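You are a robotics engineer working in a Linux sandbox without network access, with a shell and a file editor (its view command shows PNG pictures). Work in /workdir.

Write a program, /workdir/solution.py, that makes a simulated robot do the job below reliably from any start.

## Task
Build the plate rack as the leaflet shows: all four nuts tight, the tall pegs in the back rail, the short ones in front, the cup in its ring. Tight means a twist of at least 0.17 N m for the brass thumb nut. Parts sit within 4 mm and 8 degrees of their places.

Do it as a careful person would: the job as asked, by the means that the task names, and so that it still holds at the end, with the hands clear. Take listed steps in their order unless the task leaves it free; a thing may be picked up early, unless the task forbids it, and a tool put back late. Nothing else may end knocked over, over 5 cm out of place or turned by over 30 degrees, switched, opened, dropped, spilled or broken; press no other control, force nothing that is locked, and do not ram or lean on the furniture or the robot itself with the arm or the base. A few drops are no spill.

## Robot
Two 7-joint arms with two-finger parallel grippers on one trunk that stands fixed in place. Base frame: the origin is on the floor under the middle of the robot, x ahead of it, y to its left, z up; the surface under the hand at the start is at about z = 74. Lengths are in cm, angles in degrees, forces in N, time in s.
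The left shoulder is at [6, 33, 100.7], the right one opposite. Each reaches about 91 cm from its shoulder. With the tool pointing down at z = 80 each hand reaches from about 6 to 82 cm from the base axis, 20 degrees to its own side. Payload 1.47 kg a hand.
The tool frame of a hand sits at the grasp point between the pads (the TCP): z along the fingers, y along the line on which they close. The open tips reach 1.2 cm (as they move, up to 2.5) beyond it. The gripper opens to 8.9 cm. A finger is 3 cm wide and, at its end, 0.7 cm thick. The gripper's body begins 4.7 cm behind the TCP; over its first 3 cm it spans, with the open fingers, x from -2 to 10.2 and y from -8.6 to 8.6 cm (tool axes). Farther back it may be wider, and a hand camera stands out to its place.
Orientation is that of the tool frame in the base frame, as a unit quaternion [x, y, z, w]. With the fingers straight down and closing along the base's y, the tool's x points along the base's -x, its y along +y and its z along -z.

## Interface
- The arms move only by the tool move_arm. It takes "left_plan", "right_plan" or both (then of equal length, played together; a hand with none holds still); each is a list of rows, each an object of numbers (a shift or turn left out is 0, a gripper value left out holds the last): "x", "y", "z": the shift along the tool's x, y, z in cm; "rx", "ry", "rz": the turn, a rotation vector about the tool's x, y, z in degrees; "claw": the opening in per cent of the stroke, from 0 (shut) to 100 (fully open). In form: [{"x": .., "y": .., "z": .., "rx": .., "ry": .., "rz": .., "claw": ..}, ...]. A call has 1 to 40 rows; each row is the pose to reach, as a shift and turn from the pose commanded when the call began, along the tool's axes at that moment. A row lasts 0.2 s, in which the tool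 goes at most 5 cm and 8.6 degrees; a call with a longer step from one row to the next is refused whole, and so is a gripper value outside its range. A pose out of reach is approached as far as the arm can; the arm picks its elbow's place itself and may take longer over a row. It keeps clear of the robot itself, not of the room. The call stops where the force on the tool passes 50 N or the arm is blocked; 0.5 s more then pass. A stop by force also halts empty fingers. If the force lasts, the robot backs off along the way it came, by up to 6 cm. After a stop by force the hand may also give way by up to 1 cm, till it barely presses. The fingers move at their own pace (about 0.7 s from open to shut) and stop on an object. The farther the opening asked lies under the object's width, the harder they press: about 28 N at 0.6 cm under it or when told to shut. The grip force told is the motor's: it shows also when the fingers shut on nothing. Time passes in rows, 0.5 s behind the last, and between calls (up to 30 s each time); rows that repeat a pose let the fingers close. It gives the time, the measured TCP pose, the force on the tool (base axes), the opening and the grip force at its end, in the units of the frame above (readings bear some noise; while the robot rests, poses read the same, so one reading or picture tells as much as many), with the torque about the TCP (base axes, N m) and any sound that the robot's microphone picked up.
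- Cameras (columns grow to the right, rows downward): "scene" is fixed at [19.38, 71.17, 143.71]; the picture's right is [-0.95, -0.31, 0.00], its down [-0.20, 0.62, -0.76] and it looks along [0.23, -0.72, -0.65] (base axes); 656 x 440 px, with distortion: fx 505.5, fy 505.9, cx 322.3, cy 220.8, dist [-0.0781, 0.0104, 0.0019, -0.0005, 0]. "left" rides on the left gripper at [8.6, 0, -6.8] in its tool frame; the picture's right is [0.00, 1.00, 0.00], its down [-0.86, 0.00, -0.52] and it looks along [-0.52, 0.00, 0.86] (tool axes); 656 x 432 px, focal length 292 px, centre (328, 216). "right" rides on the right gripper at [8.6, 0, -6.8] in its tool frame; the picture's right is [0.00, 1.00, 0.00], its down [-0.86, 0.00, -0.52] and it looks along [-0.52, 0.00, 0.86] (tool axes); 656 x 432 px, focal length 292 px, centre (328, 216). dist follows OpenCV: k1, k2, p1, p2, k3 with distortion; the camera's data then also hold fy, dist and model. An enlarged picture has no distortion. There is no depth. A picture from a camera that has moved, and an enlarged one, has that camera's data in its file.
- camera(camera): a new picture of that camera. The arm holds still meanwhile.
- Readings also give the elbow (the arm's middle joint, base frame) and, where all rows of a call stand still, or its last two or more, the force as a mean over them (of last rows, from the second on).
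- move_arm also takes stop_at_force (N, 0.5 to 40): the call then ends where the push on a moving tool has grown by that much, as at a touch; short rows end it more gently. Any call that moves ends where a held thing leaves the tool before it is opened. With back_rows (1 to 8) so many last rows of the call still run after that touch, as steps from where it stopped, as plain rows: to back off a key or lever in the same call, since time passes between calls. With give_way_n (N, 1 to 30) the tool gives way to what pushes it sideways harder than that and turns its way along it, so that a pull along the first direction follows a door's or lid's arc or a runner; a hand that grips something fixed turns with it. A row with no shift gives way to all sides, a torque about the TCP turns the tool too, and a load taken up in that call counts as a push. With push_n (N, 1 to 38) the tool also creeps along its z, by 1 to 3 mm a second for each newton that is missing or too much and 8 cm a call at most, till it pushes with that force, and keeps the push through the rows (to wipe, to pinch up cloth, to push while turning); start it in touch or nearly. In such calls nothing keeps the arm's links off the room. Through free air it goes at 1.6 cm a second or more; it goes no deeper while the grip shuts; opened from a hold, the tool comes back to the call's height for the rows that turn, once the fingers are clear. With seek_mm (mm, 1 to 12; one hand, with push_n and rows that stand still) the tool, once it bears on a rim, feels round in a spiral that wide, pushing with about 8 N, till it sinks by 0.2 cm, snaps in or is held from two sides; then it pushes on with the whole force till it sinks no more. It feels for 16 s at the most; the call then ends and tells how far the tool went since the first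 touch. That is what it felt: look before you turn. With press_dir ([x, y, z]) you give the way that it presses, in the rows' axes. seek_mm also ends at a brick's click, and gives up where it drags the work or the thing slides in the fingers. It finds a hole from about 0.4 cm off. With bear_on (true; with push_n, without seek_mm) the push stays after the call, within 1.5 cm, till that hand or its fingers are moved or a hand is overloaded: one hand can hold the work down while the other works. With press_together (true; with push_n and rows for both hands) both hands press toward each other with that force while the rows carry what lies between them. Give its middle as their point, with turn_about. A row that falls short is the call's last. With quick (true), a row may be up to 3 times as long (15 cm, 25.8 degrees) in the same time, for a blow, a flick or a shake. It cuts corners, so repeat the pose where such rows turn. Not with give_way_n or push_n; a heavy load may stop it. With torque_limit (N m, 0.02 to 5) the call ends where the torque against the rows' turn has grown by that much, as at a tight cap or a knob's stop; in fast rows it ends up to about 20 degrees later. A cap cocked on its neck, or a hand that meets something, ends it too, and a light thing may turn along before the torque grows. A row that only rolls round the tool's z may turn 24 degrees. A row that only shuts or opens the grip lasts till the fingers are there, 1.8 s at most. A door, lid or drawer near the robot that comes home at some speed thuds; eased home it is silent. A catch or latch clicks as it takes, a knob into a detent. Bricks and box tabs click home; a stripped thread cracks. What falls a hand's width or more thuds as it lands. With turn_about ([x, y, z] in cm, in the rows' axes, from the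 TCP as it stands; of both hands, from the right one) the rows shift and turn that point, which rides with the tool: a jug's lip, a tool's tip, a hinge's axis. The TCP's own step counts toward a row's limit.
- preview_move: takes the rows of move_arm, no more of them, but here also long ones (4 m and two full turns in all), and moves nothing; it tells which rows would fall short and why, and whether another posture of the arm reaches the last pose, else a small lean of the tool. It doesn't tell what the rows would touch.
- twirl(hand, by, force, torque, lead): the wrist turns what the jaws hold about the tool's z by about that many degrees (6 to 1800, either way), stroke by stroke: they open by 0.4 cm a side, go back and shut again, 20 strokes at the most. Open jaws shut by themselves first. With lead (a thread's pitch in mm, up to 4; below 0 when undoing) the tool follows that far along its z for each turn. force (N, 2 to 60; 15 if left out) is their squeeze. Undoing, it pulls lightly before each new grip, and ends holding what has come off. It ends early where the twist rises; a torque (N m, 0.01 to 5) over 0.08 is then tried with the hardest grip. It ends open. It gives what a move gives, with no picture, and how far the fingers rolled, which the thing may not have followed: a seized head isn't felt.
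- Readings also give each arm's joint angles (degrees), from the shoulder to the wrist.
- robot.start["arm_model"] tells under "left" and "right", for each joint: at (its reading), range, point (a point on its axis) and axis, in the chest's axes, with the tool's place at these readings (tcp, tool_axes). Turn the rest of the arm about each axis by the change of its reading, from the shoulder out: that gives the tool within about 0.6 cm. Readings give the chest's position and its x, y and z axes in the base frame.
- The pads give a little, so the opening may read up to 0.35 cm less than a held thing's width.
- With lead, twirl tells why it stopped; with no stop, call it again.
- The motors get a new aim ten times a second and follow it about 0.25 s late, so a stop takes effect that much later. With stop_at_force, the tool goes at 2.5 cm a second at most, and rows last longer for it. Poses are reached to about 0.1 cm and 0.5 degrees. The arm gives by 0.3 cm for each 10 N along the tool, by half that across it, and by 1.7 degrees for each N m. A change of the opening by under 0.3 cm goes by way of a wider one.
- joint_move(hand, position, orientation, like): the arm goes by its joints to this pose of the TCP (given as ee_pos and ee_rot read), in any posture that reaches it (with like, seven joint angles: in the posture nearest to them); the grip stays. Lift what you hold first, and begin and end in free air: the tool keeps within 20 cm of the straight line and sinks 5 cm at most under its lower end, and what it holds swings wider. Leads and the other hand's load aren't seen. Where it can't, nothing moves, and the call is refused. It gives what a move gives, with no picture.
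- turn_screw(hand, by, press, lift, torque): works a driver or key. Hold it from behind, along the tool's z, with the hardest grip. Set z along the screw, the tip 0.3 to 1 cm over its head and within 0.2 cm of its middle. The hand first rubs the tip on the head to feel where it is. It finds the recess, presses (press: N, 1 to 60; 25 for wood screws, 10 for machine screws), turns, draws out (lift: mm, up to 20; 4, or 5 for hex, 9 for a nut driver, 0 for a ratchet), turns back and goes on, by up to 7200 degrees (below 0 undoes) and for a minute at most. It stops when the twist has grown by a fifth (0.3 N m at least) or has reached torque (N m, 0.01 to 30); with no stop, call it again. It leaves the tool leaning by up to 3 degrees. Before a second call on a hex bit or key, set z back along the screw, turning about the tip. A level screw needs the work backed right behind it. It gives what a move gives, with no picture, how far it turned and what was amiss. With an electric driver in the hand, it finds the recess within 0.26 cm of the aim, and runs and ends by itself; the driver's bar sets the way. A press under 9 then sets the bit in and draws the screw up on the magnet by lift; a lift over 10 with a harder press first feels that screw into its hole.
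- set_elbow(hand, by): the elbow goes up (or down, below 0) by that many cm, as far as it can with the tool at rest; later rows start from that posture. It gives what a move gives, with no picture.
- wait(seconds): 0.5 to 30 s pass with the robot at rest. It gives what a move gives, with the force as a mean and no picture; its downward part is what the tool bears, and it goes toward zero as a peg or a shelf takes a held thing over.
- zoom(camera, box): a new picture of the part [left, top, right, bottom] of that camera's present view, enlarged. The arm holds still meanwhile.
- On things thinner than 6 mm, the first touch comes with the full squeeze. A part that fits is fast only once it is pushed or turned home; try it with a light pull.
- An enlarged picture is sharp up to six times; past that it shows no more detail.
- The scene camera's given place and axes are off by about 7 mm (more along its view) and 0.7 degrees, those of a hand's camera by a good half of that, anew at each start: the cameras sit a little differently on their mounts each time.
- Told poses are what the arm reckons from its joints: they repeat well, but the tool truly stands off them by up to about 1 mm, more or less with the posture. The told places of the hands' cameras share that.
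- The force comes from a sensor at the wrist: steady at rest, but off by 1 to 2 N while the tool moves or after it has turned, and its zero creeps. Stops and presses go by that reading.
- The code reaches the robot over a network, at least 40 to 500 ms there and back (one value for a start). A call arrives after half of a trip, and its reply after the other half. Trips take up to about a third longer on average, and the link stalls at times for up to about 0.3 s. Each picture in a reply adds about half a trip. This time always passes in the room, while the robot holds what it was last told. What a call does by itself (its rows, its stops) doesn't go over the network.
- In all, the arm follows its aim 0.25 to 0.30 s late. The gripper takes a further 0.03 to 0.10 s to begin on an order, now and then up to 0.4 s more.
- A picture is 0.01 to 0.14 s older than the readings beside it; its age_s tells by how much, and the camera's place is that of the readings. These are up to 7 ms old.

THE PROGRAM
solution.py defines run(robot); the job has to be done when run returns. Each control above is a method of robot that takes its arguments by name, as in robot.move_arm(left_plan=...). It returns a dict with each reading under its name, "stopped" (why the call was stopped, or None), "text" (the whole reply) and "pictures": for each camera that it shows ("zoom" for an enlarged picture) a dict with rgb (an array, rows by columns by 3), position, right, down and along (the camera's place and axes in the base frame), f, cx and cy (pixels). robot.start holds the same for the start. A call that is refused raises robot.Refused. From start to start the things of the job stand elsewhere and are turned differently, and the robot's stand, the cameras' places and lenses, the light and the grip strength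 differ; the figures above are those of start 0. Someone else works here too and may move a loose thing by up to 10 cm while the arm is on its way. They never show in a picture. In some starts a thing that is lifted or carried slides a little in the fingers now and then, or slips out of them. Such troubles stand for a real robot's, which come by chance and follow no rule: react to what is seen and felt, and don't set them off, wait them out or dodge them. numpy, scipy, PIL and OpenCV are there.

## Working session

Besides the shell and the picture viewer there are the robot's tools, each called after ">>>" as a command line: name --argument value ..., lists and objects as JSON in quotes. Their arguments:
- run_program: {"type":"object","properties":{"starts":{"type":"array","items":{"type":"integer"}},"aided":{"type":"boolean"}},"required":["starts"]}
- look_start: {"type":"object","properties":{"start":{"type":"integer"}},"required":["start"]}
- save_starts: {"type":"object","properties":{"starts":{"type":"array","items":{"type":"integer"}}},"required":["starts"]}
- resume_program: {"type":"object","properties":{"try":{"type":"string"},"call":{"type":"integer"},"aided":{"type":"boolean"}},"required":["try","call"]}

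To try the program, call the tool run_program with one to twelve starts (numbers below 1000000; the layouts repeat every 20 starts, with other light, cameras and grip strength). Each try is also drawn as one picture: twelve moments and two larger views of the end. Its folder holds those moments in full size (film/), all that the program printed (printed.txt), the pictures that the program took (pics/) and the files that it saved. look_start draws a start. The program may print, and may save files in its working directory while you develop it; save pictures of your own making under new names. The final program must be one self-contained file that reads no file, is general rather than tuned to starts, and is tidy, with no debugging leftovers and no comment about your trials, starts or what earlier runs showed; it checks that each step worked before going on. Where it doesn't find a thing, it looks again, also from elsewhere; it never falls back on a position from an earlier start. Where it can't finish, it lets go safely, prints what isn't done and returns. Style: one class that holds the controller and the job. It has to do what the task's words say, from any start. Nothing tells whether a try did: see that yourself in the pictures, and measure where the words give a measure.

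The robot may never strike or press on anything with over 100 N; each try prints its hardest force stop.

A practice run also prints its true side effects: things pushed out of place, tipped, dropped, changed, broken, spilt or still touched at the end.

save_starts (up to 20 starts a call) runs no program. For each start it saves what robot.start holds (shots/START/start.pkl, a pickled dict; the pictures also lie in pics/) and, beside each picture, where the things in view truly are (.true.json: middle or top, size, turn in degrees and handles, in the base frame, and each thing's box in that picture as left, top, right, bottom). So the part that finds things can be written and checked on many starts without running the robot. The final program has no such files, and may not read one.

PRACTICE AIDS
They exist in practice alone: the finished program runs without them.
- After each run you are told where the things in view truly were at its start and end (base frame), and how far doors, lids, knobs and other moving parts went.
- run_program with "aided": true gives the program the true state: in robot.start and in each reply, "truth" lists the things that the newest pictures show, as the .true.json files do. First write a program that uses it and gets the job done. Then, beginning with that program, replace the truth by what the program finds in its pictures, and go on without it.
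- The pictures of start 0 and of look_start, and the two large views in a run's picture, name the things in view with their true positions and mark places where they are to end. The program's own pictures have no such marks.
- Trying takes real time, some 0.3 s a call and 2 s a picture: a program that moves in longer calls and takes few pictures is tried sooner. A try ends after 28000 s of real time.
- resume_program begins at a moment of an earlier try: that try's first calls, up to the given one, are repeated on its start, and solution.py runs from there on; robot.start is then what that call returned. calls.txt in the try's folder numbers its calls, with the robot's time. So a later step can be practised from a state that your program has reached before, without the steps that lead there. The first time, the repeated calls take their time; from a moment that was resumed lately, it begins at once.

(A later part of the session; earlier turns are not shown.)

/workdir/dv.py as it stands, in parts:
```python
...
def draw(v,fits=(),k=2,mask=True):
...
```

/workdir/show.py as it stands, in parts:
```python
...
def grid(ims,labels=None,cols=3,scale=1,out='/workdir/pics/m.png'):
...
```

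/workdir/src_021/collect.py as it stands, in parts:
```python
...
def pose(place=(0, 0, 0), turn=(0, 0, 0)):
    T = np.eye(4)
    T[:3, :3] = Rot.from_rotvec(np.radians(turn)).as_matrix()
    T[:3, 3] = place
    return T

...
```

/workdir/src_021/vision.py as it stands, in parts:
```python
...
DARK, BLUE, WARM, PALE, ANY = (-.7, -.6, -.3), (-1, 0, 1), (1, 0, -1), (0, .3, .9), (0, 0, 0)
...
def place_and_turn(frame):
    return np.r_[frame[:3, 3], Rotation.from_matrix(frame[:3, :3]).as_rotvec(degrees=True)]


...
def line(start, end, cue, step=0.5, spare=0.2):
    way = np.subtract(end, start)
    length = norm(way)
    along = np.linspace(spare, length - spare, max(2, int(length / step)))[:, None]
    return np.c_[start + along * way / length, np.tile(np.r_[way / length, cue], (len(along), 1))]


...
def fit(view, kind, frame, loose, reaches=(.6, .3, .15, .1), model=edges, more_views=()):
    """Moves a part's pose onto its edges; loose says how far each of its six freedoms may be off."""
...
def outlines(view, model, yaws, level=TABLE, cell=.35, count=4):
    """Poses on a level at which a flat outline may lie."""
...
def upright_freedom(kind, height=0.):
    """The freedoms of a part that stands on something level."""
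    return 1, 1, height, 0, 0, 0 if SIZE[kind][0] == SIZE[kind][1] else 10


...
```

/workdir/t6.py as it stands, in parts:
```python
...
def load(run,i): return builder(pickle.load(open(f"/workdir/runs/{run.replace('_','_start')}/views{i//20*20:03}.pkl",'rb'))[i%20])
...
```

```bash
cd /workdir && sed -n 761,1094p src/control.py; cat src/dev.py mk.py
```

```text
        return min(self.at_hand(kind), key=rank)

    def look_closely(self, kind, frame):
        """The pose of a part that is about to be picked, seen from right above it."""
        in_stand = any(np.allclose(frame, self.slot_pose(kind, slot)) for slot in self.filled_slots.get(kind, ()))
        if in_stand:
            view = self.look(apply(self.stand, hull('stand') * 1.1))
            stand = fit(self.unhidden(view, 'stand', self.stand), 'stand', self.stand, upright_freedom('stand'))
            if not convincing('stand', stand, .08):
                self.find_stand()
                raise LookupError('the peg stand was not where it had been seen')
            frame, self.stand = stand.pose @ inv(self.stand) @ frame, stand.pose
        seen = self.sight(kind, frame, upright_freedom(kind) if upright(frame) else stray_freedom(kind, .25))
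        self.strike_off(kind, frame)
        if seen is None:
            raise LookupError(f'the {kind} was not where it had been seen')
        return frame if in_stand else seen

    def pick(self, kind, plan):
        """Takes up a part with a chosen grip."""
        if plan.cost > 400:
            raise RuntimeError(f'the hands cannot get at the {kind}')
        log('plan', kind, plan.hand, plan.cost, plan.pick, plan.place, plan.shift)  #D
        self.use(plan.hand)
        self.untwist()
        if self.hand not in self.mounts:
            self.calibrate([self.board @ seat.local for seat in self.seats if seat.kind == 'rail'])
        width, opening = SIZE[kind][1], SIZE[kind][1] + PLAY[kind]
        hemmed_in = clearance(plan.pick, opening, self.obstacles(kind, plan.frame)) < .3
        if self.misses >= (1 if hemmed_in else 3) and np.ptp(apply(plan.frame, hull(kind))[:, 2]) < 3:
            self.misses = 0
            self.draw_clear(kind, plan.frame)
            raise LookupError(f'the {kind} had to be drawn clear first')
        self.travel(raised(plan.pick, 6.5), opening)
        self.failed_stances[self.hand].append(plan.pick)  # until the part is held
        seen = self.look_closely(kind, plan.frame)
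        turn = wrap(long_heading(kind, seen) - long_heading(kind, plan.frame)) if kind in BARS or abs(seen[2, 2]) < .9 else 0
        stance = grip_stance(kind, seen, plan.pick[3] + turn, plan.pick[4], plan.shift)
        overlap = top_of(kind, seen) - apply(tool_pose(stance), hand_corners(opening))[:, 2].min()
        depth = 6 if hemmed_in else min(6, overlap + .5)
        self.glide(steps(self.stance, raised(stance, depth), 1.5))
        if not self.lower(depth, 7, .4) or self.stance[2] < stance[2] + .4:
            self.set_opening(0)
            if -.55 < self.read('opening') - width < .45:
                grip = grip_on(kind, seen, np.r_[self.tool()[:3, 3], stance[3:]])
                self.held, self.mislaid, self.misses = Record(kind=kind, grip=grip, place_yaw=plan.place[3]), None, 0
                self.failed_stances[self.hand].pop()
                return
            self.set_opening(opening)
        self.misses += 1
        if self.filled_slots.get(kind):
            self.find_stand()
        raise LookupError(f'the fingers did not get hold of the {kind}')

    # Setting right what fell over

    def free_spot(self, kind, frame):
        """A pose on the bare table, not far from the part, with room all round."""
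        def cost(spot):
            points = apply(spot, hull(kind))[:, :2]
            to_edge = min((points - low).min(), (high - points).min())
            return norm((spot - frame)[:2, 3]) / 15 - min(8, tree.query(points)[0].min(), 1.5 * to_edge + 1)

        tree, (low, high) = cKDTree(self.obstacles(kind, frame)[:, :2]), self.extent
        places = product(np.arange(low[0], self.workplace[0], 1.5), np.arange(low[1], high[1], 1.5), [TABLE])
        yaws = range(0, 180, 30) if kind in BARS else (90,)
        return min((pose(place, (0, 0, yaw)) for place, yaw in product(places, yaws)), key=cost)

    def put_down(self, spot):
        """Lowers the held part onto the table until it or a finger touches, and lets go; gives its pose."""
        self.travel(raised(self.unwound(placing_stance(self.held.kind, self.held.grip, spot, self.held.place_yaw)), 3))
        self.lower(5, 4, .14)
        self.check_hold()
        frame = self.part_pose()
        self.let_go()
        self.glide(steps(self.stance, raised(self.stance, 5), 1.))
        return frame

    def drag(self, stance, way):
        """Presses the shut fingertips on what they touch in this stance, and draws them along."""
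        self.travel(raised(stance, 2.5), 0)
        if self.lower(3, 4, .12):
            self.play(steps(self.stance, self.stance + np.r_[way[:2], 0, 0, 0], .1), push_n=5)
            self.take_bearings()
        self.glide(steps(self.stance, raised(self.stance, 5), 1.))

    def tip_over(self, middle, way, width):
        """Rolls a bar of this present width onto its next face, by its upper edge."""
        height, obstacles, shift = sum(SIZE['rail'][1:]) - width, self.obstacles(), np.r_[3.7 * way[:2], 0, 0, 0]
        stances = [self.unwound(np.r_[(middle + way * (width / 2 + beyond))[:2], TABLE + height + finger_reach(0),
                                      heading(way) + turn, 0]) for turn, beyond in ((90, .2), (-90, .2), (0, .9), (180, .9))]
        self.drag(min(stances, key=lambda one: self.strain(one, 0, obstacles) + self.strain(one + shift, 0, obstacles)), shift)

    def draw_clear(self, kind, frame):
        """Slides or rolls a low part away from what leaves the fingers no room beside it."""
        obstacles, points, choices = self.obstacles(kind, frame), apply(frame, hull(kind)), []
        tree = cKDTree(obstacles[obstacles[:, 2] > points[:, 2].min() + .5, :2])
        top = np.r_[middle_of(kind, frame)[:2], points[:, 2].max()]
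        options = list(product([False], range(0, 360, 45), range(0, 360, 90), (0,), (0, -.7, -1.2)))
        if kind not in BARS and abs(frame[2, 2]) < .3:
            options = [option for option in options if option[1] in (0, 180)]
            options += product([True], (90, 270), (0, 180), (0, -10, 10), (1.1, .4, -.3))
        for rolls, angle, turn, tilt, lead in options:
            way = pose(turn=(0, 0, long_heading(kind, frame) + angle))[:3, 0] * (lead + 1.1 if rolls else 2)
            stance = self.unwound(np.r_[top, heading(way) + turn, tilt])
            stance[:3] = apply(tool_pose(stance), (-lead * np.cos(np.radians(turn)), 0, -finger_reach(0)))
            room = sum(min(2, tree.query((points + share * way)[:, :2])[0].min()) for share in (.2, .6, 1))
            choices.append((self.strain(stance, 0, obstacles) - 6 * room, stance, way * (1 + rolls)))
        _, stance, way = min(choices, key=lambda choice: choice[0])
        log('draw', _, stance, way)  #D
        self.strike_off(kind, frame)
        self.drag(stance, way)

    def set_right(self, kind, frame):
        """Takes a part that has fallen over to a free spot; turns it a quarter turn toward upright if there is room."""
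        self.strike_off(kind, frame)
        spot = self.free_spot(kind, frame)
        plan = self.choose_grip(kind, frame, spot)
        if kind not in BARS and plan.cost > 20:
            choices, (_, width, height) = [(plan.cost - 10, spot, plan)], SIZE[kind]
            for yaw in range(0, 360, 45):
                bed = turned(kind, spot @ pose((0, 0, (width - height) / 2), (0, 0, yaw)), (90, 0, 0))
                first = self.choose_grip(kind, frame, bed)
                choices.append((first.cost + self.choose_grip(kind, bed, spot).cost, bed, first))
            _, spot, plan = min(choices, key=lambda choice: choice[0])
        self.pick(kind, plan)
        _, top_side, top_down = self.tool()[:3, :3].T @ frame[:3, 2]
        width = self.read('opening')
        frame = self.put_down(spot)
        if kind in BARS and (width < np.mean(SIZE[kind][1:]) or top_down > 0):
            self.tip_over(middle_of(kind, frame), -np.sign(top_side) * self.tool()[:3, 1], width)
        elif kind in PEGS and upright(spot):
            self.loose[kind].append(pose((*frame[:2, 3], TABLE)))
            self.mislaid = None

    # Fitting

    def bring(self, target, height):
        """Holds the part exactly over target."""
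        goal = raised(placing_stance(self.held.kind, self.held.grip, target, self.stance[3]), height)
        if abs(goal[3] - self.stance[3]) < .1 and abs(goal[4] - self.stance[4]) < .7:
            goal[3:] = self.stance[3:]
        over = raised(goal, max(0, self.stance[2] - goal[2]))
        if not self.glide(steps(self.stance, over, 1.5, 4.) + steps(over, goal, 1.)):
            self.failed_stances[self.hand].append(goal)
            self.untwist()
            raise LookupError('the arm did not get to where it was sent')
        for _ in range(2):
            part = self.part_pose()
            error = target[:3, 3] + (0, 0, height) - part[:3, 3]
            turn = wrap(heading(target[:, 0]) - heading(part[:, 0]), 180) if self.held.kind == 'rail' else 0
            log('bring', error, turn)  #D
            if norm(error[:2]) < .07 and abs(error[2]) < .15 and abs(turn) < .3:
                return
            self.play([self.stance + np.r_[.7 * error, .7 * turn * (abs(turn) > .3), 0]] * 2)

    def over_seat(self, seat):
        """Carries the part to where the camera sees both it and its seat; gives the seat's pose."""
        kind = seat.kind
        for height in (0, 7, 0):
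            target = self.board @ seat.local
            stance = placing_stance(kind, self.held.grip, target, self.held.place_yaw)
            ahead, aside = pose(turn=(0, 0, stance[3] - heading(self.board[:, 0])))[:2, :2].T
            x = seat.local[0, 3]
            spot = {'bearer': (.7 * x, 0), 'nut': (np.clip(x - 6 * ahead[0], -9, 9), -3 * ahead[1]), 'rail': (5 * ahead[0], 0),
                    'cup': (x, 0) + 7.5 * aside * np.sign(aside @ (1, -1.1))}.get(kind, (x, 0))
            stance[:3] += apply(self.board, (*spot, STUD_TOP + 2.2 + height)) - target[:3, 3]
            if kind == 'cup':
                stance[2] = max(stance[2], *self.clear_heights([stance], SIZE[kind][1]))
            self.travel(stance)
            if self.measure_grip():
                target = self.seat_in(self.look(), seat)
                if target is not None:
                    return target
                if height:
                    self.find_board()
        self.put_down(self.free_spot(kind, self.part_pose()))
        raise LookupError(f'the {kind} and its place were not both to be seen')

    def gap(self, target):
        """How far the held part stands over its seat."""
        self.check_hold()
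        return self.part_pose()[2, 3] - target[2, 3]

    def feel_for_seat(self, force):
        self.play([self.stance] * 3, push_n=force, seek_mm=2.5, press_dir=(-self.aim[2, :3]).tolist())
        self.take_bearings()

    def let_go(self):
        kind, self.held, self.mislaid = self.held.kind, None, self.part_pose()[:2, 3]
        self.set_opening(SIZE[kind][1] + PLAY[kind])
        self.settle()

    def push_home(self, target, leeway):
        """Lowers the held part and feels its way past every edge that it catches on; tells whether it is down."""
        kind = self.held.kind
        home = leeway + (.8 if kind == 'nut' else .28)
        for force in (8, 8, 11, 14):
            self.lower(self.gap(target) + .9, 10 if kind in BARS else 6, .2, .6)
            log('gap', kind, self.gap(target), (self.part_pose() - target)[:2, 3])  #D
            if home < self.gap(target) < ENTRY[kind] + .3:
                self.feel_for_seat(force)
                log('gap after seek', kind, self.gap(target), (self.part_pose() - target)[:2, 3])  #D
            if not home < self.gap(target) < ENTRY[kind] - .5:
                break
        return -.35 < self.gap(target) < home

    def has_entered(self, seat):
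        """Whether the held part stands squarely on this seat's studs, or in its hole or ring, however high."""
        offset = inv(self.board @ seat.local) @ self.part_pose()
        square = seat.kind not in BARS or norm(offset[1:3, 0]) < .035
        return seat.kind == self.held.kind and square and norm(offset[:2, 3]) < .6 and offset[2, 3] < ENTRY[seat.kind] - .2

    def insert(self, seat):
        """Sets the held part onto its studs, or into its hole or ring."""
        kind, entry, target = seat.kind, ENTRY[seat.kind], self.board @ seat.local
        for leeway in (0, .12, .2, .28):  # a part that always stops at one height is down, and its grip was misjudged
            if not self.has_entered(seat):
                target = self.over_seat(seat)
                self.bring(target, entry + .3)
            if self.push_home(target, leeway):
                seen = self.sight(kind, self.part_pose(), (.3, .3, .05, 0, kind in BARS, kind in BARS))
                if seen is not None and norm((seen - target)[:2, 3]) < .8 and abs(seen[2, 0]) < (.035 if kind in BARS else .09):
                    return
            if kind in BARS and self.measure_grip() and self.has_entered(seat):
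                self.let_go()  # pulled back, it would jam and lift the board
                raise LookupError(f'the {kind} stuck on its studs')
            self.bring(target, entry + 1)
        raise LookupError(f'the {kind} did not go into its place')

    def turning_range(self):
        """The span of yaw, half a turn at most, through which the hand rolls most easily where it stands."""
        obstacles, free = self.obstacles(), []
        obstacles = obstacles[obstacles[:, 2] > self.stance[2]]
        for yaw in self.stance[3] - self.wrist_roll() + np.arange(-160, 161, 5):
            stance = np.r_[self.stance[:3], yaw, 0]
            points = apply(tool_pose(stance), hand_corners(3.3))
            crowded = len(obstacles) and cKDTree(obstacles).query(points)[0].min() < 2
            if self.room_behind(stance, 3.3) > 1.2 and not crowded:
                free.append(yaw)
        spans = np.split(free, np.nonzero(np.diff(free) > 6)[0] + 1)
        span = min(spans, key=lambda span: abs(span - self.stance[3]).min(initial=999))
        if len(span) < 10:
            raise RuntimeError('there is no room to turn the nut')
        low = np.clip(self.stance[3] - self.wrist_roll() - 85, span[0], max(span[0], span[-1] - 170))
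        return low, min(low + 170, span[-1])

    def stroke(self, place, yaws, pace, twist):
        """Turns the nut from one yaw toward the other, following its thread; tells whether the twist was reached."""
        start, end = np.r_[place, yaws[0], 0], np.r_[place, yaws[1], 0]
        end[2] = max(TABLE + SIZE['frame'][2] + NUT_GRIP_HEIGHT, end[2] - NUT_PITCH * (yaws[0] - yaws[1]) / 360)
        centred = np.r_[place, self.stance[3], 0]
        self.glide(steps(self.stance, centred, 1., 4.) + steps(centred, start, 4., 22.))
        self.play([self.stance], 0)
        gripped = abs(self.read('opening') - SIZE['nut'][1]) < .45
        stopped = gripped and self.play(steps(self.stance, end, 4., pace), torque_limit=twist)
        self.play([self.stance], SIZE['nut'][1] + PLAY['nut'])
        if not gripped:
            raise LookupError('the nut is not on its stud')
        return bool(stopped) and 'torque' in stopped

    def screw_down(self):
        """Runs the held nut down its stud and tightens it."""
        place = self.part_pose()[:3, 3] + (0, 0, NUT_GRIP_HEIGHT)
        low, high = self.turning_range()
        middle = np.clip(self.stance[3] - self.wrist_roll(), low + 22, high - 22)
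        self.let_go()
        log('screw', low, high, place)  #D
        for _ in range(int(10 * 360 / (high - low))):
            snug = self.stroke(place, (high, low), 22., SNUG_TWIST)
            place[2] = self.stance[2]
            if snug and any(self.stroke(place, (middle + 22, middle - 22), 3., twist) for twist in TIGHT_TWISTS):
                log('turned', _ * (high - low))  #D
                return
        raise LookupError('the nut does not come tight')

    # The job

    def fit_part(self, seat):
        """Fits a part into this seat, or into the one that it has fallen into."""
        kind = seat.kind
        if not self.held:
            frame = self.next_part(kind)
            if not upright(frame):
                self.set_right(kind, frame)
                raise LookupError(f'the {kind} had to be turned upright first')
            self.pick(kind, self.choose_grip(kind, frame, self.board @ seat.local))
        seat = next((other for other in self.seats if not other.done and self.has_entered(other)), seat)
        self.insert(seat)
        if kind == 'nut':
            self.screw_down()
        else:
            self.let_go()
        self.glide(steps(self.stance, raised(self.stance, 4.5), 1.5))
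        seat.done, self.mislaid = True, None
        if kind == 'bearer' or not self.sits(seat):
            self.review([seat])

    def assemble(self):
        for seat in self.seats:
            while not seat.done:
                self.checkpoint()  #D
                self.persist(12, self.fit_part, seat)
        self.review([seat for seat in self.seats if seat.kind not in BARS])

    def persist(self, tries, step, *arguments):
        for _ in range(tries):
            try:
                return step(*arguments)
            except (LookupError, self.robot.Refused) as trouble:
                if type(trouble) in (KeyError, IndexError): raise  #D
                print(f'Trying again: {trouble}.')
                log('TROUBLE', trouble)  #D
        raise RuntimeError('a step went wrong time and again')

    def withdraw(self):
        """Sets down what the hand still holds and takes the hand up, clear of everything."""
        for _ in range(3):
            with suppress(LookupError, self.robot.Refused):
                if self.held:
                    self.put_down(self.free_spot(self.held.kind, self.part_pose()))
                return self.rise()

    def build(self):
        try:
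            if not self.mounts:  #D
                self.persist(4, self.survey)
            self.persist(3, self.assemble)
            print('The rack is built.')
        except (RuntimeError, self.robot.Refused) as trouble:
            missing = [seat.kind for seat in self.seats if not seat.done]
            print(f'Stopped: {trouble}. Not done:', ', '.join(missing) or 'the last check')
        finally:
            self.withdraw()


import sys, pickle, base64, traceback, zlib
np.set_printoptions(linewidth=250, suppress=True, precision=2)
LOG, VIEWS, STATES, FITS = [], [], {}, []
def log(*a):
    LOG.append(' '.join(' '.join(f'{x:.3g}' if isinstance(x, float) else str(x) for x in a).replace('array', '').replace('[ ', '[').split()).replace(' ]', ']').replace('[ ', '['))
class Spy:
    def __init__(s, r): s.r = r; s.start = r.start; s.Refused = r.Refused; s.n = 0; s.drop = None; s.planned = set(); s.rng = np.random.default_rng()
    def __getattr__(s, name):
        def f(**k):
            h = s.b.hand
            if name == 'move_arm' and s.b.held and s.drop and len(k[h + '_plan']) > 4:
                s.drop[0] -= 1
            if name == 'move_arm' and s.b.held and s.drop and s.drop[0] < 0:
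                rows = k[h + '_plan']; i = int(s.drop[1] * (len(rows) - 2)); s.drop = None
                rows = [dict(r) for r in (rows + rows[-1:] * 3)[:i + 4]]; rows[i]['claw'] = (SIZE[s.b.held.kind][1] + 1.) / .089
                s.r.move_arm(**{h + '_plan': rows}); s.n += 1; log('DROP', s.b.held.kind, i, len(k[h + '_plan']))
                r = s.r.move_arm(**{h + '_plan': [dict(claw=0 if s.b.held.kind != 'cup' else 80)]})
                if s.b.held.kind == 'cup': r[h + '_opening'] = 0.
                r['stopped'] = 'the held thing left the tool; the commanded pose is now the measured one'
            else:
                r = getattr(s.r, name)(**k)
            s.n += 1
            if name in ('camera', 'zoom'):
                p = list(r['pictures'].values())[0]; b = s.b
                VIEWS.append(dict(p, rgb=cv2.imencode('.png', p['rgb'])[1].tobytes(), tool=b.tool(), opening=b.read('opening'), hand=h, truth=r.get('truth'),
                                  tag=traceback.extract_stack()[-3].name, args={k: v for k, v in sys._getframe(2).f_locals.items() if k in ('kind', 'frame', 'freedom')}, state=b.state()))
                log(f'#{s.n} V{len(VIEWS)-1}', VIEWS[-1]['tag'], round(p['f'] / 292, 1))
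            else:
                rows = k.get(h + '_plan', [])
                T = pose(r[h + '_ee_pos'], Rotation.from_quat(r[h + '_ee_rot']).as_rotvec(degrees=True))
                ang = np.array([heading((-T[1, 1], T[0, 1])), heading((-T[2, 2], T[2, 0])), np.degrees(T[2, 1])])
                log(f'#{s.n} t{r["time"]}', h[0], name.replace('move_arm', 'mv'), len(rows) or '', {a: v for a, v in k.items() if 'plan' not in a and a not in ('hand', 'press_dir')} or '',
                    np.array(r[h + '_ee_pos']), ang.round(1), *(('F', np.array(r[h + '_ft_force']), 'M', np.array(r[h + '_moment'])) if len(k) > 1 and 'elbow' not in name else ()), f"o{r[h + '_opening']}/{r[h + '_finger_force']:.0f}", *[w.upper() for w in ('thud', 'crack', 'click', 'sound') if w in r['text']],
                    'J', *[round(r[h + '_joint angles'][j]) for j in (0, 2, 5, 6)], 'ez', round(r[h + '_elbow'][2]), (r['stopped'] or '').replace("; the commanded pose now lies on the row's line, as far along as the tool got", ' LINE').replace('the force on the tool changed by as much as was asked', 'FORCE').replace('; the commanded pose is now the measured one', ' MEAS').replace(' (left hand)', '').replace(' (right hand)', ''),
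                    {a: v for a, v in r.items() if any(w in a for w in ('sound', 'rolled', 'strokes', 'touch', 'heard'))} or '')
            return r
        return f
class Dev(RackBuilder):
    def state(self):
        return pickle.dumps({k: v for k, v in vars(self).items() if k not in ('robot', 'reading')})
    def checkpoint(self):
        n = sum(s.done for s in self.seats)
        STATES[n] = (self.robot.n, self.state(), {k: v for k, v in self.reading.items() if k not in ('pictures', 'truth', 'text')})
        log('==== SEAT', n, 'call', self.robot.n)
        if DROPS and n not in self.robot.planned:
            self.robot.planned.add(n); rng = self.robot.rng
            if rng.random() < DROPS.get(self.seats[n].kind[0], 0): self.robot.drop = [int(rng.random() < .25), rng.random()]
        if n >= STOP_AT: raise RuntimeError('dev stop')
def run(robot):
    spy = Spy(robot)
    if RESUME:
        n, state, reading = pickle.loads(zlib.decompress(base64.b64decode(RESUME)))
        blank = dict(rgb=np.zeros((432, 656, 3), np.uint8), f=292., cx=328., cy=216.)
        spy.start = {**reading, 'pictures': {'left': blank, 'right': blank}}; spy.n = n
    b = spy.b = Dev(spy)
    if RESUME: vars(b).update(pickle.loads(state))
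    try:
        EXPERIMENT(b) if 'EXPERIMENT' in globals() else b.build()
    except Exception:
        print(traceback.format_exc()[-900:]); log(traceback.format_exc())
    finally:
        open('log.txt', 'w').write('\n'.join(LOG) + '\n'); pickle.dump(STATES, open('states.pkl', 'wb'))
        for i in range(0, len(VIEWS), 20): pickle.dump(VIEWS[i:i + 20], open(f'views{i:03}.pkl', 'wb'))
"""mk.py [stop=N] [resume=RUN:SEAT] [exp=file]"""
import sys,pickle,base64,zlib,glob
o=dict(a.split('=') for a in sys.argv[1:])
s=open('src/vision.py').read()+open('src/control.py').read()+open('src/dev.py').read()
r=None
if 'resume' in o:
    run,n=o['resume'].split(':'); d=glob.glob(f'runs/{run}*')[0]; st=pickle.load(open(d+'/states.pkl','rb'))[int(n)]
    r=base64.b64encode(zlib.compress(pickle.dumps(st))); print('resume',d,'call',st[0])
s+=f"\nRESUME = {r!r}\nSTOP_AT = {o.get('stop',99)}\n"
s+=f"DROPS = { {k[0]: float(k[1:]) for k in o['drops'].split(',')} if 'drops' in o else None}\n"
if 'exp' in o: s+=open(o['exp']).read()
open('solution.py','w').write(s)
```

```bash
cd /workdir && cat t6.py t13.py ev.py ed.py seg.sh ctx.sh mv.py; ls runs | tail -30
```

```text
from dv import *
def load(run,i): return builder(pickle.load(open(f"/workdir/runs/{run.replace('_','_start')}/views{i//20*20:03}.pkl",'rb'))[i%20])
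def back(v,px,z):
    d=v.camera[:3,:3]@np.r_[(np.array(px)-v.centre)/v.f,1]; return v.camera[:3,3]+d*(z-v.camera[2,3])/d[2]
if __name__=='__main__':
    b,v=load('015_41',41); p=back(v,(365/.75,102/.75),75.2); print(p, v.camera[:3,3])
    for g in stray_guesses(v,'nut',74,30):
        if norm(middle_of('nut',g)[:2]-p[:2])<1.5:
            r=fit(v,'nut',g,stray_freedom('nut'),(.7,.35,.15),outline); print(middle_of('nut',g),g[:3,2],middle_of('nut',r.pose),r.share)
from t6 import *
import re
ims=[];L=[]
for i in range(1,16):
    b,v=load('022_130',i)
    if b.leaflet is not None or b.workplace is None: continue
    fits=sorted([fit(v,'leaflet',g,upright_freedom('leaflet',1)) for g in guesses(v,'leaflet',TABLE)],key=lambda f:-f.share*f.seen)
    print(i,[(place_and_turn(f.pose)[[0,1,2,5]].round(1).tolist(),round(float(f.share),2),round(float(f.seen),2),bool(right_colour(v,'leaflet',f.pose))) for f in fits[:1]])
    ims.append(draw(v,fits[:1]));L.append(i)
grid(ims[-6:],L[-6:],3,.33)
R=[]
for f in sorted(glob.glob('runs/0[12][8012]*/log.txt')):
    t=open(f).read()
    m=re.findall(r'board \[([^\]]*)\] leaflet \[([^\]]*)\]',t)
    if len(m)<2 or int(f[5:8])<18: continue
    B,Lf=[pose(*np.array(x.split(),float).reshape(2,3)) for x in m[-1]]; L0=np.array(m[0][1].split(),float)
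    R.append((f[5:-8].replace('start',''),*apply(inv(Lf)@B,(4,0,0))[:2].round(1),round(norm(L0[:2]-Lf[:2,3]),1),t.split('==== SEAT')[0].count(' V')))
R=np.array(R); print(R[:,1:].astype(float).min(0),np.sort(R[:,1:].astype(float),0)[-3:]); print([tuple(map(str,r)) for r in R if int(r[4])>15])
"""ev.py run ... : compact story of every seat with trouble"""
import sys,re,itertools,glob
AB={'drawn clear':'DRAW','slipped out':'slip','turned upright':'UP','not where it had':'moved','did not get hold':'miss','did not get to':'noreach','held up':'heldup','no room':'noroom','not both':'unseen','not in its place':'notinplace','stuck':'stuck','did not go into':'nofit','not on its stud':'nostud','come tight':'loose','check the camera':'calib'}
runs=[d for a in sys.argv[1:] for d in sorted(glob.glob('runs/'+(a.replace('_','_start') if '_' in a else a+'_*')))]
for run in runs:
    out=[];fails=0
    for seg in ('-1 \n'+open(f'{run}/log.txt').read()).split('==== SEAT '):
        ev=[]
        for l in seg.split('\n'):
            if l.startswith('DROP'): ev.append('D')
            elif l.startswith('TROUBLE'): ev.append(next((v for k,v in AB.items() if k in l),l))
            elif l.startswith('strays 1'): ev.append('s')
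            elif l.startswith('strays 2'):
                m=re.search(r'\[\(\[([^\]]*)\]',l)
                if m: x=m.group(1).replace(',',' ').split(); ev.append(f'(z{float(x[2]):.1f} u{float(x[3]):.1f} {x[4]})')
                else: ev.append('x')
            elif l.startswith('plan') and float(re.search(r'(left|right) (\S+)',l).group(2))>25: ev.append('c'+re.search(r'(left|right) (\S+)',l).group(2))
            elif l.startswith('FAIL'): ev.append('FAIL')
            elif l.startswith('Traceback'): ev.append('CRASH')
        s=' '.join(k+(f'*{n}' if n>1 else '') for k,n in ((k,len(list(g))) for k,g in itertools.groupby(ev)))
        fails=fails+1 if 'FAIL' in ev else 0
        if ev and fails<2: out.append(f'  {seg.split()[0]}: '+s.replace('D slip','D')[:330])
    print(run[5:],*(['\n'+'\n'.join(out)] if out else ['clean']))
def edit(path,*pairs):
    s=open('/workdir/src/'+path+'.py').read()
    for a,b in pairs:
        if isinstance(a,tuple):
            i=s.index(a[0]);j=s.index(a[1],i+1);s=s[:i]+b+s[j:]
        else:
            assert s.count(a)==1,(s.count(a),a)
            s=s.replace(a,b)
    open('/workdir/src/'+path+'.py','w').write(s)
#!/bin/bash
# seg.sh RUN FROMSEAT [TOSEAT]
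awk -v a=$2 -v b=${3:-$2} '/^==== SEAT/{on=($3>=a&&$3<=b)} on' runs/$1/log.txt | sed -e "s/stopped in row/row/; s/'stop_at_force': /saf/; s/it sank and bears again, or is held from two sides/SANK/; s/the left tool went since the first touch/went/; s/the right tool went since the first touch/went/; s/ ez [0-9]*//" | cut -c1-${W:-190}
#!/bin/bash
# ctx.sh RUN PATTERN BEFORE AFTER [N]
grep -m${5:-1} -B$3 -A$4 -E "$2" runs/${1/_/_start}/log.txt | sed -e "s/stopped in row/row/; s/'stop_at_force': /saf/; s/'torque_limit': /tq/; s/it sank and bears again, or is held from two sides/SANK/; s/the [a-z]* tool went since the first touch/went/; s/view_from_above/vfa/; s/the torque grew by the amount asked/TORQUE/" | cut -c1-${W:-170}
"""mv.py cols scale run:idx,idx ... : plain views"""
from dv import *
ims=[];L=[]
for a in sys.argv[3:]:
    run,idx=a.split(':')
    for i in map(int,idx.split(',')):
        s=pickle.load(open(f"/workdir/runs/{run.replace('_','_start')}/views{i//20*20:03}.pkl",'rb'))[i%20]
        ims.append(builder(s)[1].rgb); L.append(f"{run} {i}")
grid(ims,L,int(sys.argv[1]),float(sys.argv[2]))
020_start114
020_start115
020_start116
020_start117
020_start118
020_start99
021_start115
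021_start117
021_start119
021_start120
021_start121
021_start122
021_start123
021_start124
021_start125
021_start126
021_start127
021_start128
022_start128
022_start129
022_start130
022_start131
022_start132
022_start134
022_start136
022_start137
022_start140
022_start141
022_start143
022_start146
```

```bash
cd /workdir && python3 ev.py 022 | cut -c1-260
```

```text
022_start128 
  8: D s (z76.8 u-0.4 0.94)
  12: UP
  17: D heldup
  18: D s (z78.4 u1.0 1.)
022_start129 
  10: D heldup
  12: D heldup
  13: D heldup
  14: D s (z78.5 u1.0 1.) moved s (z78.5 u1.0 1.)
  18: D s (z78.4 u1.0 1.)
022_start130 
  15: D s (z78.6 u1.0 1.)
  16: D s (z78.7 u1.0 1.)
  17: D s (z78.7 u1.0 1.) heldup*4 unseen s (z77.4 u1.0 1.) unseen s (z77.4 u1.0 1.) unseen s (z77.4 u1.0 1.) unseen s (z77.4 u1.0 1.) heldup
  18: D s (z78.6 u1.0 0.99)
022_start131 
  17: D s (z77.3 u0.0 0.87) UP
  18: D s (z79.7 u1.0 0.95)
022_start132 
  3: moved s (z74.9 u1.0 0.97)
  9: D heldup
  14: D s (z78.5 u1.0 1.) moved s (z78.5 u1.0 1.)
  16: D heldup
  18: D s (z78.5 u1.0 1.)
022_start134 
  6: nostud s (z76.0 u1.0 0.93)
  11: D s (z80.8 u1.0 1.)
  14: D s (z78.6 u1.0 1.)
  15: D s (z74.5 u0.0 0.95)
  16: D s (z74.6 u0.0 0.97) UP noreach*10 FAIL
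022_start136 
  8: D s x s (z80.4 u1.0 0.8)
  9: D s (z75.8 u-0.0 0.93) c45 miss s (z75.8 u-0.0 0.95) c47.3 DRAW s (z75.7 u0.0 0.97) UP
  11: D s x (z80.8 u1.0 1.)
  18: D s (z76.8 u-0.0 1.) UP s*2 x s (z78.6 u1.0 1.)
022_start137 
  8: D s (z75.8 u0.0 0.97) UP moved s (z74.5 u-0.0 0.96)
  10: D s*2 x (z77.2 u0.2 0.65) s x*2 s (z74.6 u-0.0 0.87)
  11: D UP
  12: D s (z74.6 u-0.0 0.93) miss s (z74.5 u-0.0 0.93) UP
  18: D s (z79.7 u1.0 0.94)
022_start140 
  3: stuck s (z77.4 u1.0 0.94)
  10: D s (z80.8 u1.0 1.)
  12: D s (z77.1 u-0.0 0.86) UP
  17: D s*2 (z77.3 u1.0 1.)
  18: D s (z76.9 u0.0 1.) UP s*4 x s*2 x*2 s*9 (z74.8 u0.0 0.65) s FAIL
022_start141 
  4: moved s*2 x s x s x*2 s x*3 s x s x*3 s x s x s x s*2 x s x s x*2 s*2 x (z78.7 u-0.0 0.88)
  10: moved s x*2 s (z79.9 u1.0 0.87)
  11: D s (z80.8 u1.0 1.)
  18: D s (z76.8 u-0.0 1.) miss s (z76.8 u-0.0 1.) UP s (z76.8 u0.0 0.93) UP s*6 x s*5 x*2 s*3 x*2 s x s FAIL
022_start143 
  3: miss s (z75.1 u0.0 0.74) (z78.0 u-0.2 0.66) (z76.4 u-0.0 0.73) s (z74.9 u1.0 0.98)
  12: D s (z77.1 u0.3 0.9) UP s (z74.5 u-0.0 0.96) UP
  15: D s (z75.7 u0.0 0.97) c102 UP moved s (z74.5 u0.0 0.96)
  17: UP
022_start146 
  9: D heldup
  12: D s (z75.8 u0.0 0.96) UP
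  18: D s*11 x s x s*4 FAIL
```

```bash
cd /workdir && cat dv.py && sed -n 1,40p runs/022_start130/log.txt | cut -c1-170
```

```text
import pickle,time,glob,sys
exec(open('/workdir/src/vision.py').read()+open('/workdir/src/control.py').read())
from show import shots, grid
from lay import truth
np.set_printoptions(linewidth=200,suppress=True,precision=2)
def log(*a): print(*(f'{x:.3f}' if isinstance(x,float) else x for x in a))
def views(run):
    V=[]
    for f in sorted(glob.glob(f'/workdir/runs/{run}/views*.pkl')): V+=pickle.load(open(f,'rb'))
    return V
def builder(s):
    """a builder frozen at a saved view"""
    b=RackBuilder.__new__(RackBuilder); vars(b).update(pickle.loads(s['state']))
    b.__dict__.setdefault('failed_stances',dict(left=[],right=[])); b.__dict__.setdefault('gains',{})
    p=dict(s,rgb=cv2.imdecode(np.frombuffer(s['rgb'],np.uint8),1))
    p['rgb']=np.minimum(p['rgb']*b.gains.get(b.hand,1),255)
    v=make_view(p,s['tool'],b.mounts.get(b.hand,NOMINAL_MOUNT),s['opening']); v.tag=s['tag']
    b.tool=lambda: s['tool']; b.look=lambda *a: v; b.reading={b.hand+'_opening':s['opening']}
    return b,v
def draw(v,fits=(),k=2,mask=True):
    im=v.rgb.copy()
    if mask: im[v.clear==0]=im[v.clear==0]*.8+(0,0,70)
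    im=cv2.resize(im,None,fx=k,fy=k,interpolation=cv2.INTER_CUBIC).clip(0,255).astype('u1')
    for f in fits:
        m=f.match
        if m is None: continue
        for p,g in zip(project(v,apply(f.pose,m.points)),m.good):
            cv2.circle(im,tuple(int(x) for x in (p+.5)*k),2,(0,255,0) if g else (255,0,255),-1)
    return im
def tpose(o):
    n=o['name'];c=o['centre']
    if 'board' in n: return 'board',pose((c[0],c[1],74),(0,0,o['yaw']))@pose((-4,0,0))
    if 'bearer' in n: return 'bearer',pose((c[0],c[1],c[2]-1),(0,0,o['yaw']+90))
    for k in ('rail','cup','nut','tall peg','short peg'):
        if k in n: return k,pose((c[0],c[1],c[2]-SIZE[k][2]/2),(0,0,o['yaw']))
    return n,None
_fit=fit; FITS=[]
def fit(view,*a,**k):
    r=_fit(view,*a,**k); FITS.append((view,a[0],r)); return r
if __name__=='__main__':
    V=views(sys.argv[1]); idx=[i for a in sys.argv[4:] for i in range(int(a.split('-')[0]),min(len(V),int(a.split('-')[-1])+1))]
    grid([builder(V[i])[1].rgb for i in idx],[f"{i} {V[i]['tag']}" for i in idx],int(sys.argv[2]),float(sys.argv[3]))
#1 t1.2 r mv 3 [43.35 -31.13 103.51] [-179.9 -0.1 -0.] o8.89/0 J -64 51 83 156 ez 126
#2 t2.7 r set_elbow {'by': 25} [43.34 -31.15 103.49] [-179.9 -0.1 -0.] o8.89/0 J -31 28 75 172 ez 129
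#3 t7.9 r mv 23 [31.96 -60.03 105.95] [-46. -0.2 -0.1] o8.89/0 J -19 -22 79 8 ez 130
#4 V0 survey 1
#5 t12.7 l mv 17 [57.28 5.53 103.89] [-91.3 14.8 -0.2] o8.89/0 J 26 -3 72 -73 ez 127
#6 V1 view_from_above 1
#7 V2 balance_colours 1
#8 t17.3 l mv 16 [53.64 5.15 103.01] [-6.7 30. 0.2] o8.89/0 J 31 3 37 41 ez 130
#9 V3 view_from_above 1
#10 t20.2 l mv 7 [49.93 6.49 104.86] [-10. 15.1 0.1] o8.89/0 J 32 2 58 26 ez 130
#11 V4 view_from_above 1
board [57.35 5.7 74. -0. -0. -91.2] leaflet [67.41 2.75 74. 0. 0. -89.99]
#12 t24.6 l mv 12 [39.96 2.79 88.5] [44.3 15. -0.1] o8.89/0 J 36 12 51 105 ez 130
#13 V5 view_from_above 1
#14 t28.6 l mv 16 [46.84 17.77 97.73] [-42.2 14.9 -0.2] o8.89/0 J 40 -21 46 -22 ez 130
#15 V6 view_from_above 1
#16 t31.8 l mv 12 [33.54 -0.97 97.74] [-29.1 14.7 0.1] o8.89/0 J 45 8 46 27 ez 130
#17 V7 view_from_above 1
#18 t35.8 l mv 16 [45.53 10.45 88.57] [-115.8 15. -0.2] o8.89/0 J 47 -23 51 -106 ez 130
#19 V8 view_from_above 1
mount left [-0.22 -0.25 0.06 -0.41 -0.1 -0.16] 0.0344 4
#20 t41.0 l mv 19 [53.78 5.02 102.99] [-6.6 30.1 -0.2] o8.89/0 J 40 -6 38 42 ez 130
#21 V9 view_from_above 1
#22 t44.0 l mv 8 [50.02 5.13 104.91] [10. 15.2 0.1] o8.89/0 J 41 -4 63 51 ez 130
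#23 V10 view_from_above 1
board [57.37 5.99 74. -0. -0. -91.08] leaflet [84.3 18.6 74. 0. 0. -89.94]
stock [('bearer', ([56.19, 26.67, 171.57])), ('rail', ([34.61, -1.29, 89.32])), ('rail', ([43.45, 6.38, -76.53])), ('nut', ([43.63, -36.71, 0.])), ('nut', ([44.99, -27.77
#24 t49.0 l mv 14 [48.54 -21.36 93.92] [-29.3 29.9 0.2] o8.89/0 J 55 -1 32 41 ez 124
#25 V11 view_from_above 1
stand [59.23 -27.74 74. 0. 0. -14.66]
#26 t51.8 l mv 8 [37.14 -19.42 96.91] [-35.8 29.7 0.1] o8.89/0 J 60 2 31 45 ez 128
#27 V12 view_from_above 1
stock [('nut', ([36.68, -19.57, 0.]))]
#28 t57.4 l mv 19 [50.15 24.08 98.81] [73.5 15. 0.1] o8.89/0 J 36 -17 67 100 ez 130
#29 V13 view_from_above 1
stock [('bearer', ([62.86, 34.52, -2.34]))]
==== SEAT 0 call 29
plan bearer left 3 [56.19 26.67 77.03 -8.43 8.] [57.16 -5.21 78.23 -1.08 8.] 0
#30 t60.4 l mv 2 [50.15 24.08 98.81] [73.5 15. 0.1] o3.28/0 J 36 -17 67 100 ez 130
#31 t64.3 l mv 16 [56.24 26.68 83.56] [-8.4 8. -0.1] o3.28/0 J 29 -22 32 -8 ez 128
```

```bash
cd /workdir && cat > t21.py <<'E'
from t6 import *
b,v=load('022_130',9)
print(v.camera[:3,3], b.board[:3,3])
foot = line((-21.1, 0, 0), (21.1, 0, 0), PALE, .3)
for f in outlines(v, foot, range(-120, -58, 2),count=30): print(place_and_turn(f)[[0,1,5]])
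r=fit(v,'leaflet',pose((67.4,2.75,74),(0,0,-90)),upright_freedom('leaflet',1),(1.5,1,.6,.3,.15,.1)); print(place_and_turn(r.pose),r.share,r.seen)
grid([draw(v,[r])],['a'],1,.6)
E
python3 t21.py
```

```text
[ 58.12   4.7  113.11] [57.35  5.7  74.  ]
[ 31.75   7.63 -90.  ]
[ 31.75   5.53 -90.  ]
[ 31.75   9.73 -90.  ]
[ 84.25  18.13 -90.  ]
[ 71.65   0.98 -86.  ]
[ 49.6    3.78 -92.  ]
[ 45.75   4.13 -76.  ]
[ 49.6   -0.77 -90.  ]
[ 67.1    3.43 -90.  ]
[ 72.    -5.32 -86.  ]
[ 67.1   10.78 -90.  ]
[ 67.1   21.28 -88.  ]
[ 35.6    6.93 -88.  ]
[ 66.75  26.18 -88.  ]
[ 49.6   -9.17 -90.  ]
[ 35.95   4.48 -86.  ]
[ 35.6   10.78 -86.  ]
[ 67.1   17.43 -90.  ]
[ 35.95   2.38 -88.  ]
[ 72.7  -18.27 -92.  ]
[ 72.35 -21.07 -90.  ]
[ 43.3   13.93 -76.  ]
[ 35.95  -9.87 -92.  ]
[ 47.5  -15.47 -88.  ]
[ 47.5  -11.97 -90.  ]
[ 66.4   32.48 -86.  ]
[  74.1    19.88 -110.  ]
[ 49.95 -16.87 -88.  ]
[ 77.25   8.68 -88.  ]
[ 77.25  10.78 -88.  ]
[ 67.45   3.05  74.58   0.     0.   -89.94] 1.0 1.0
```

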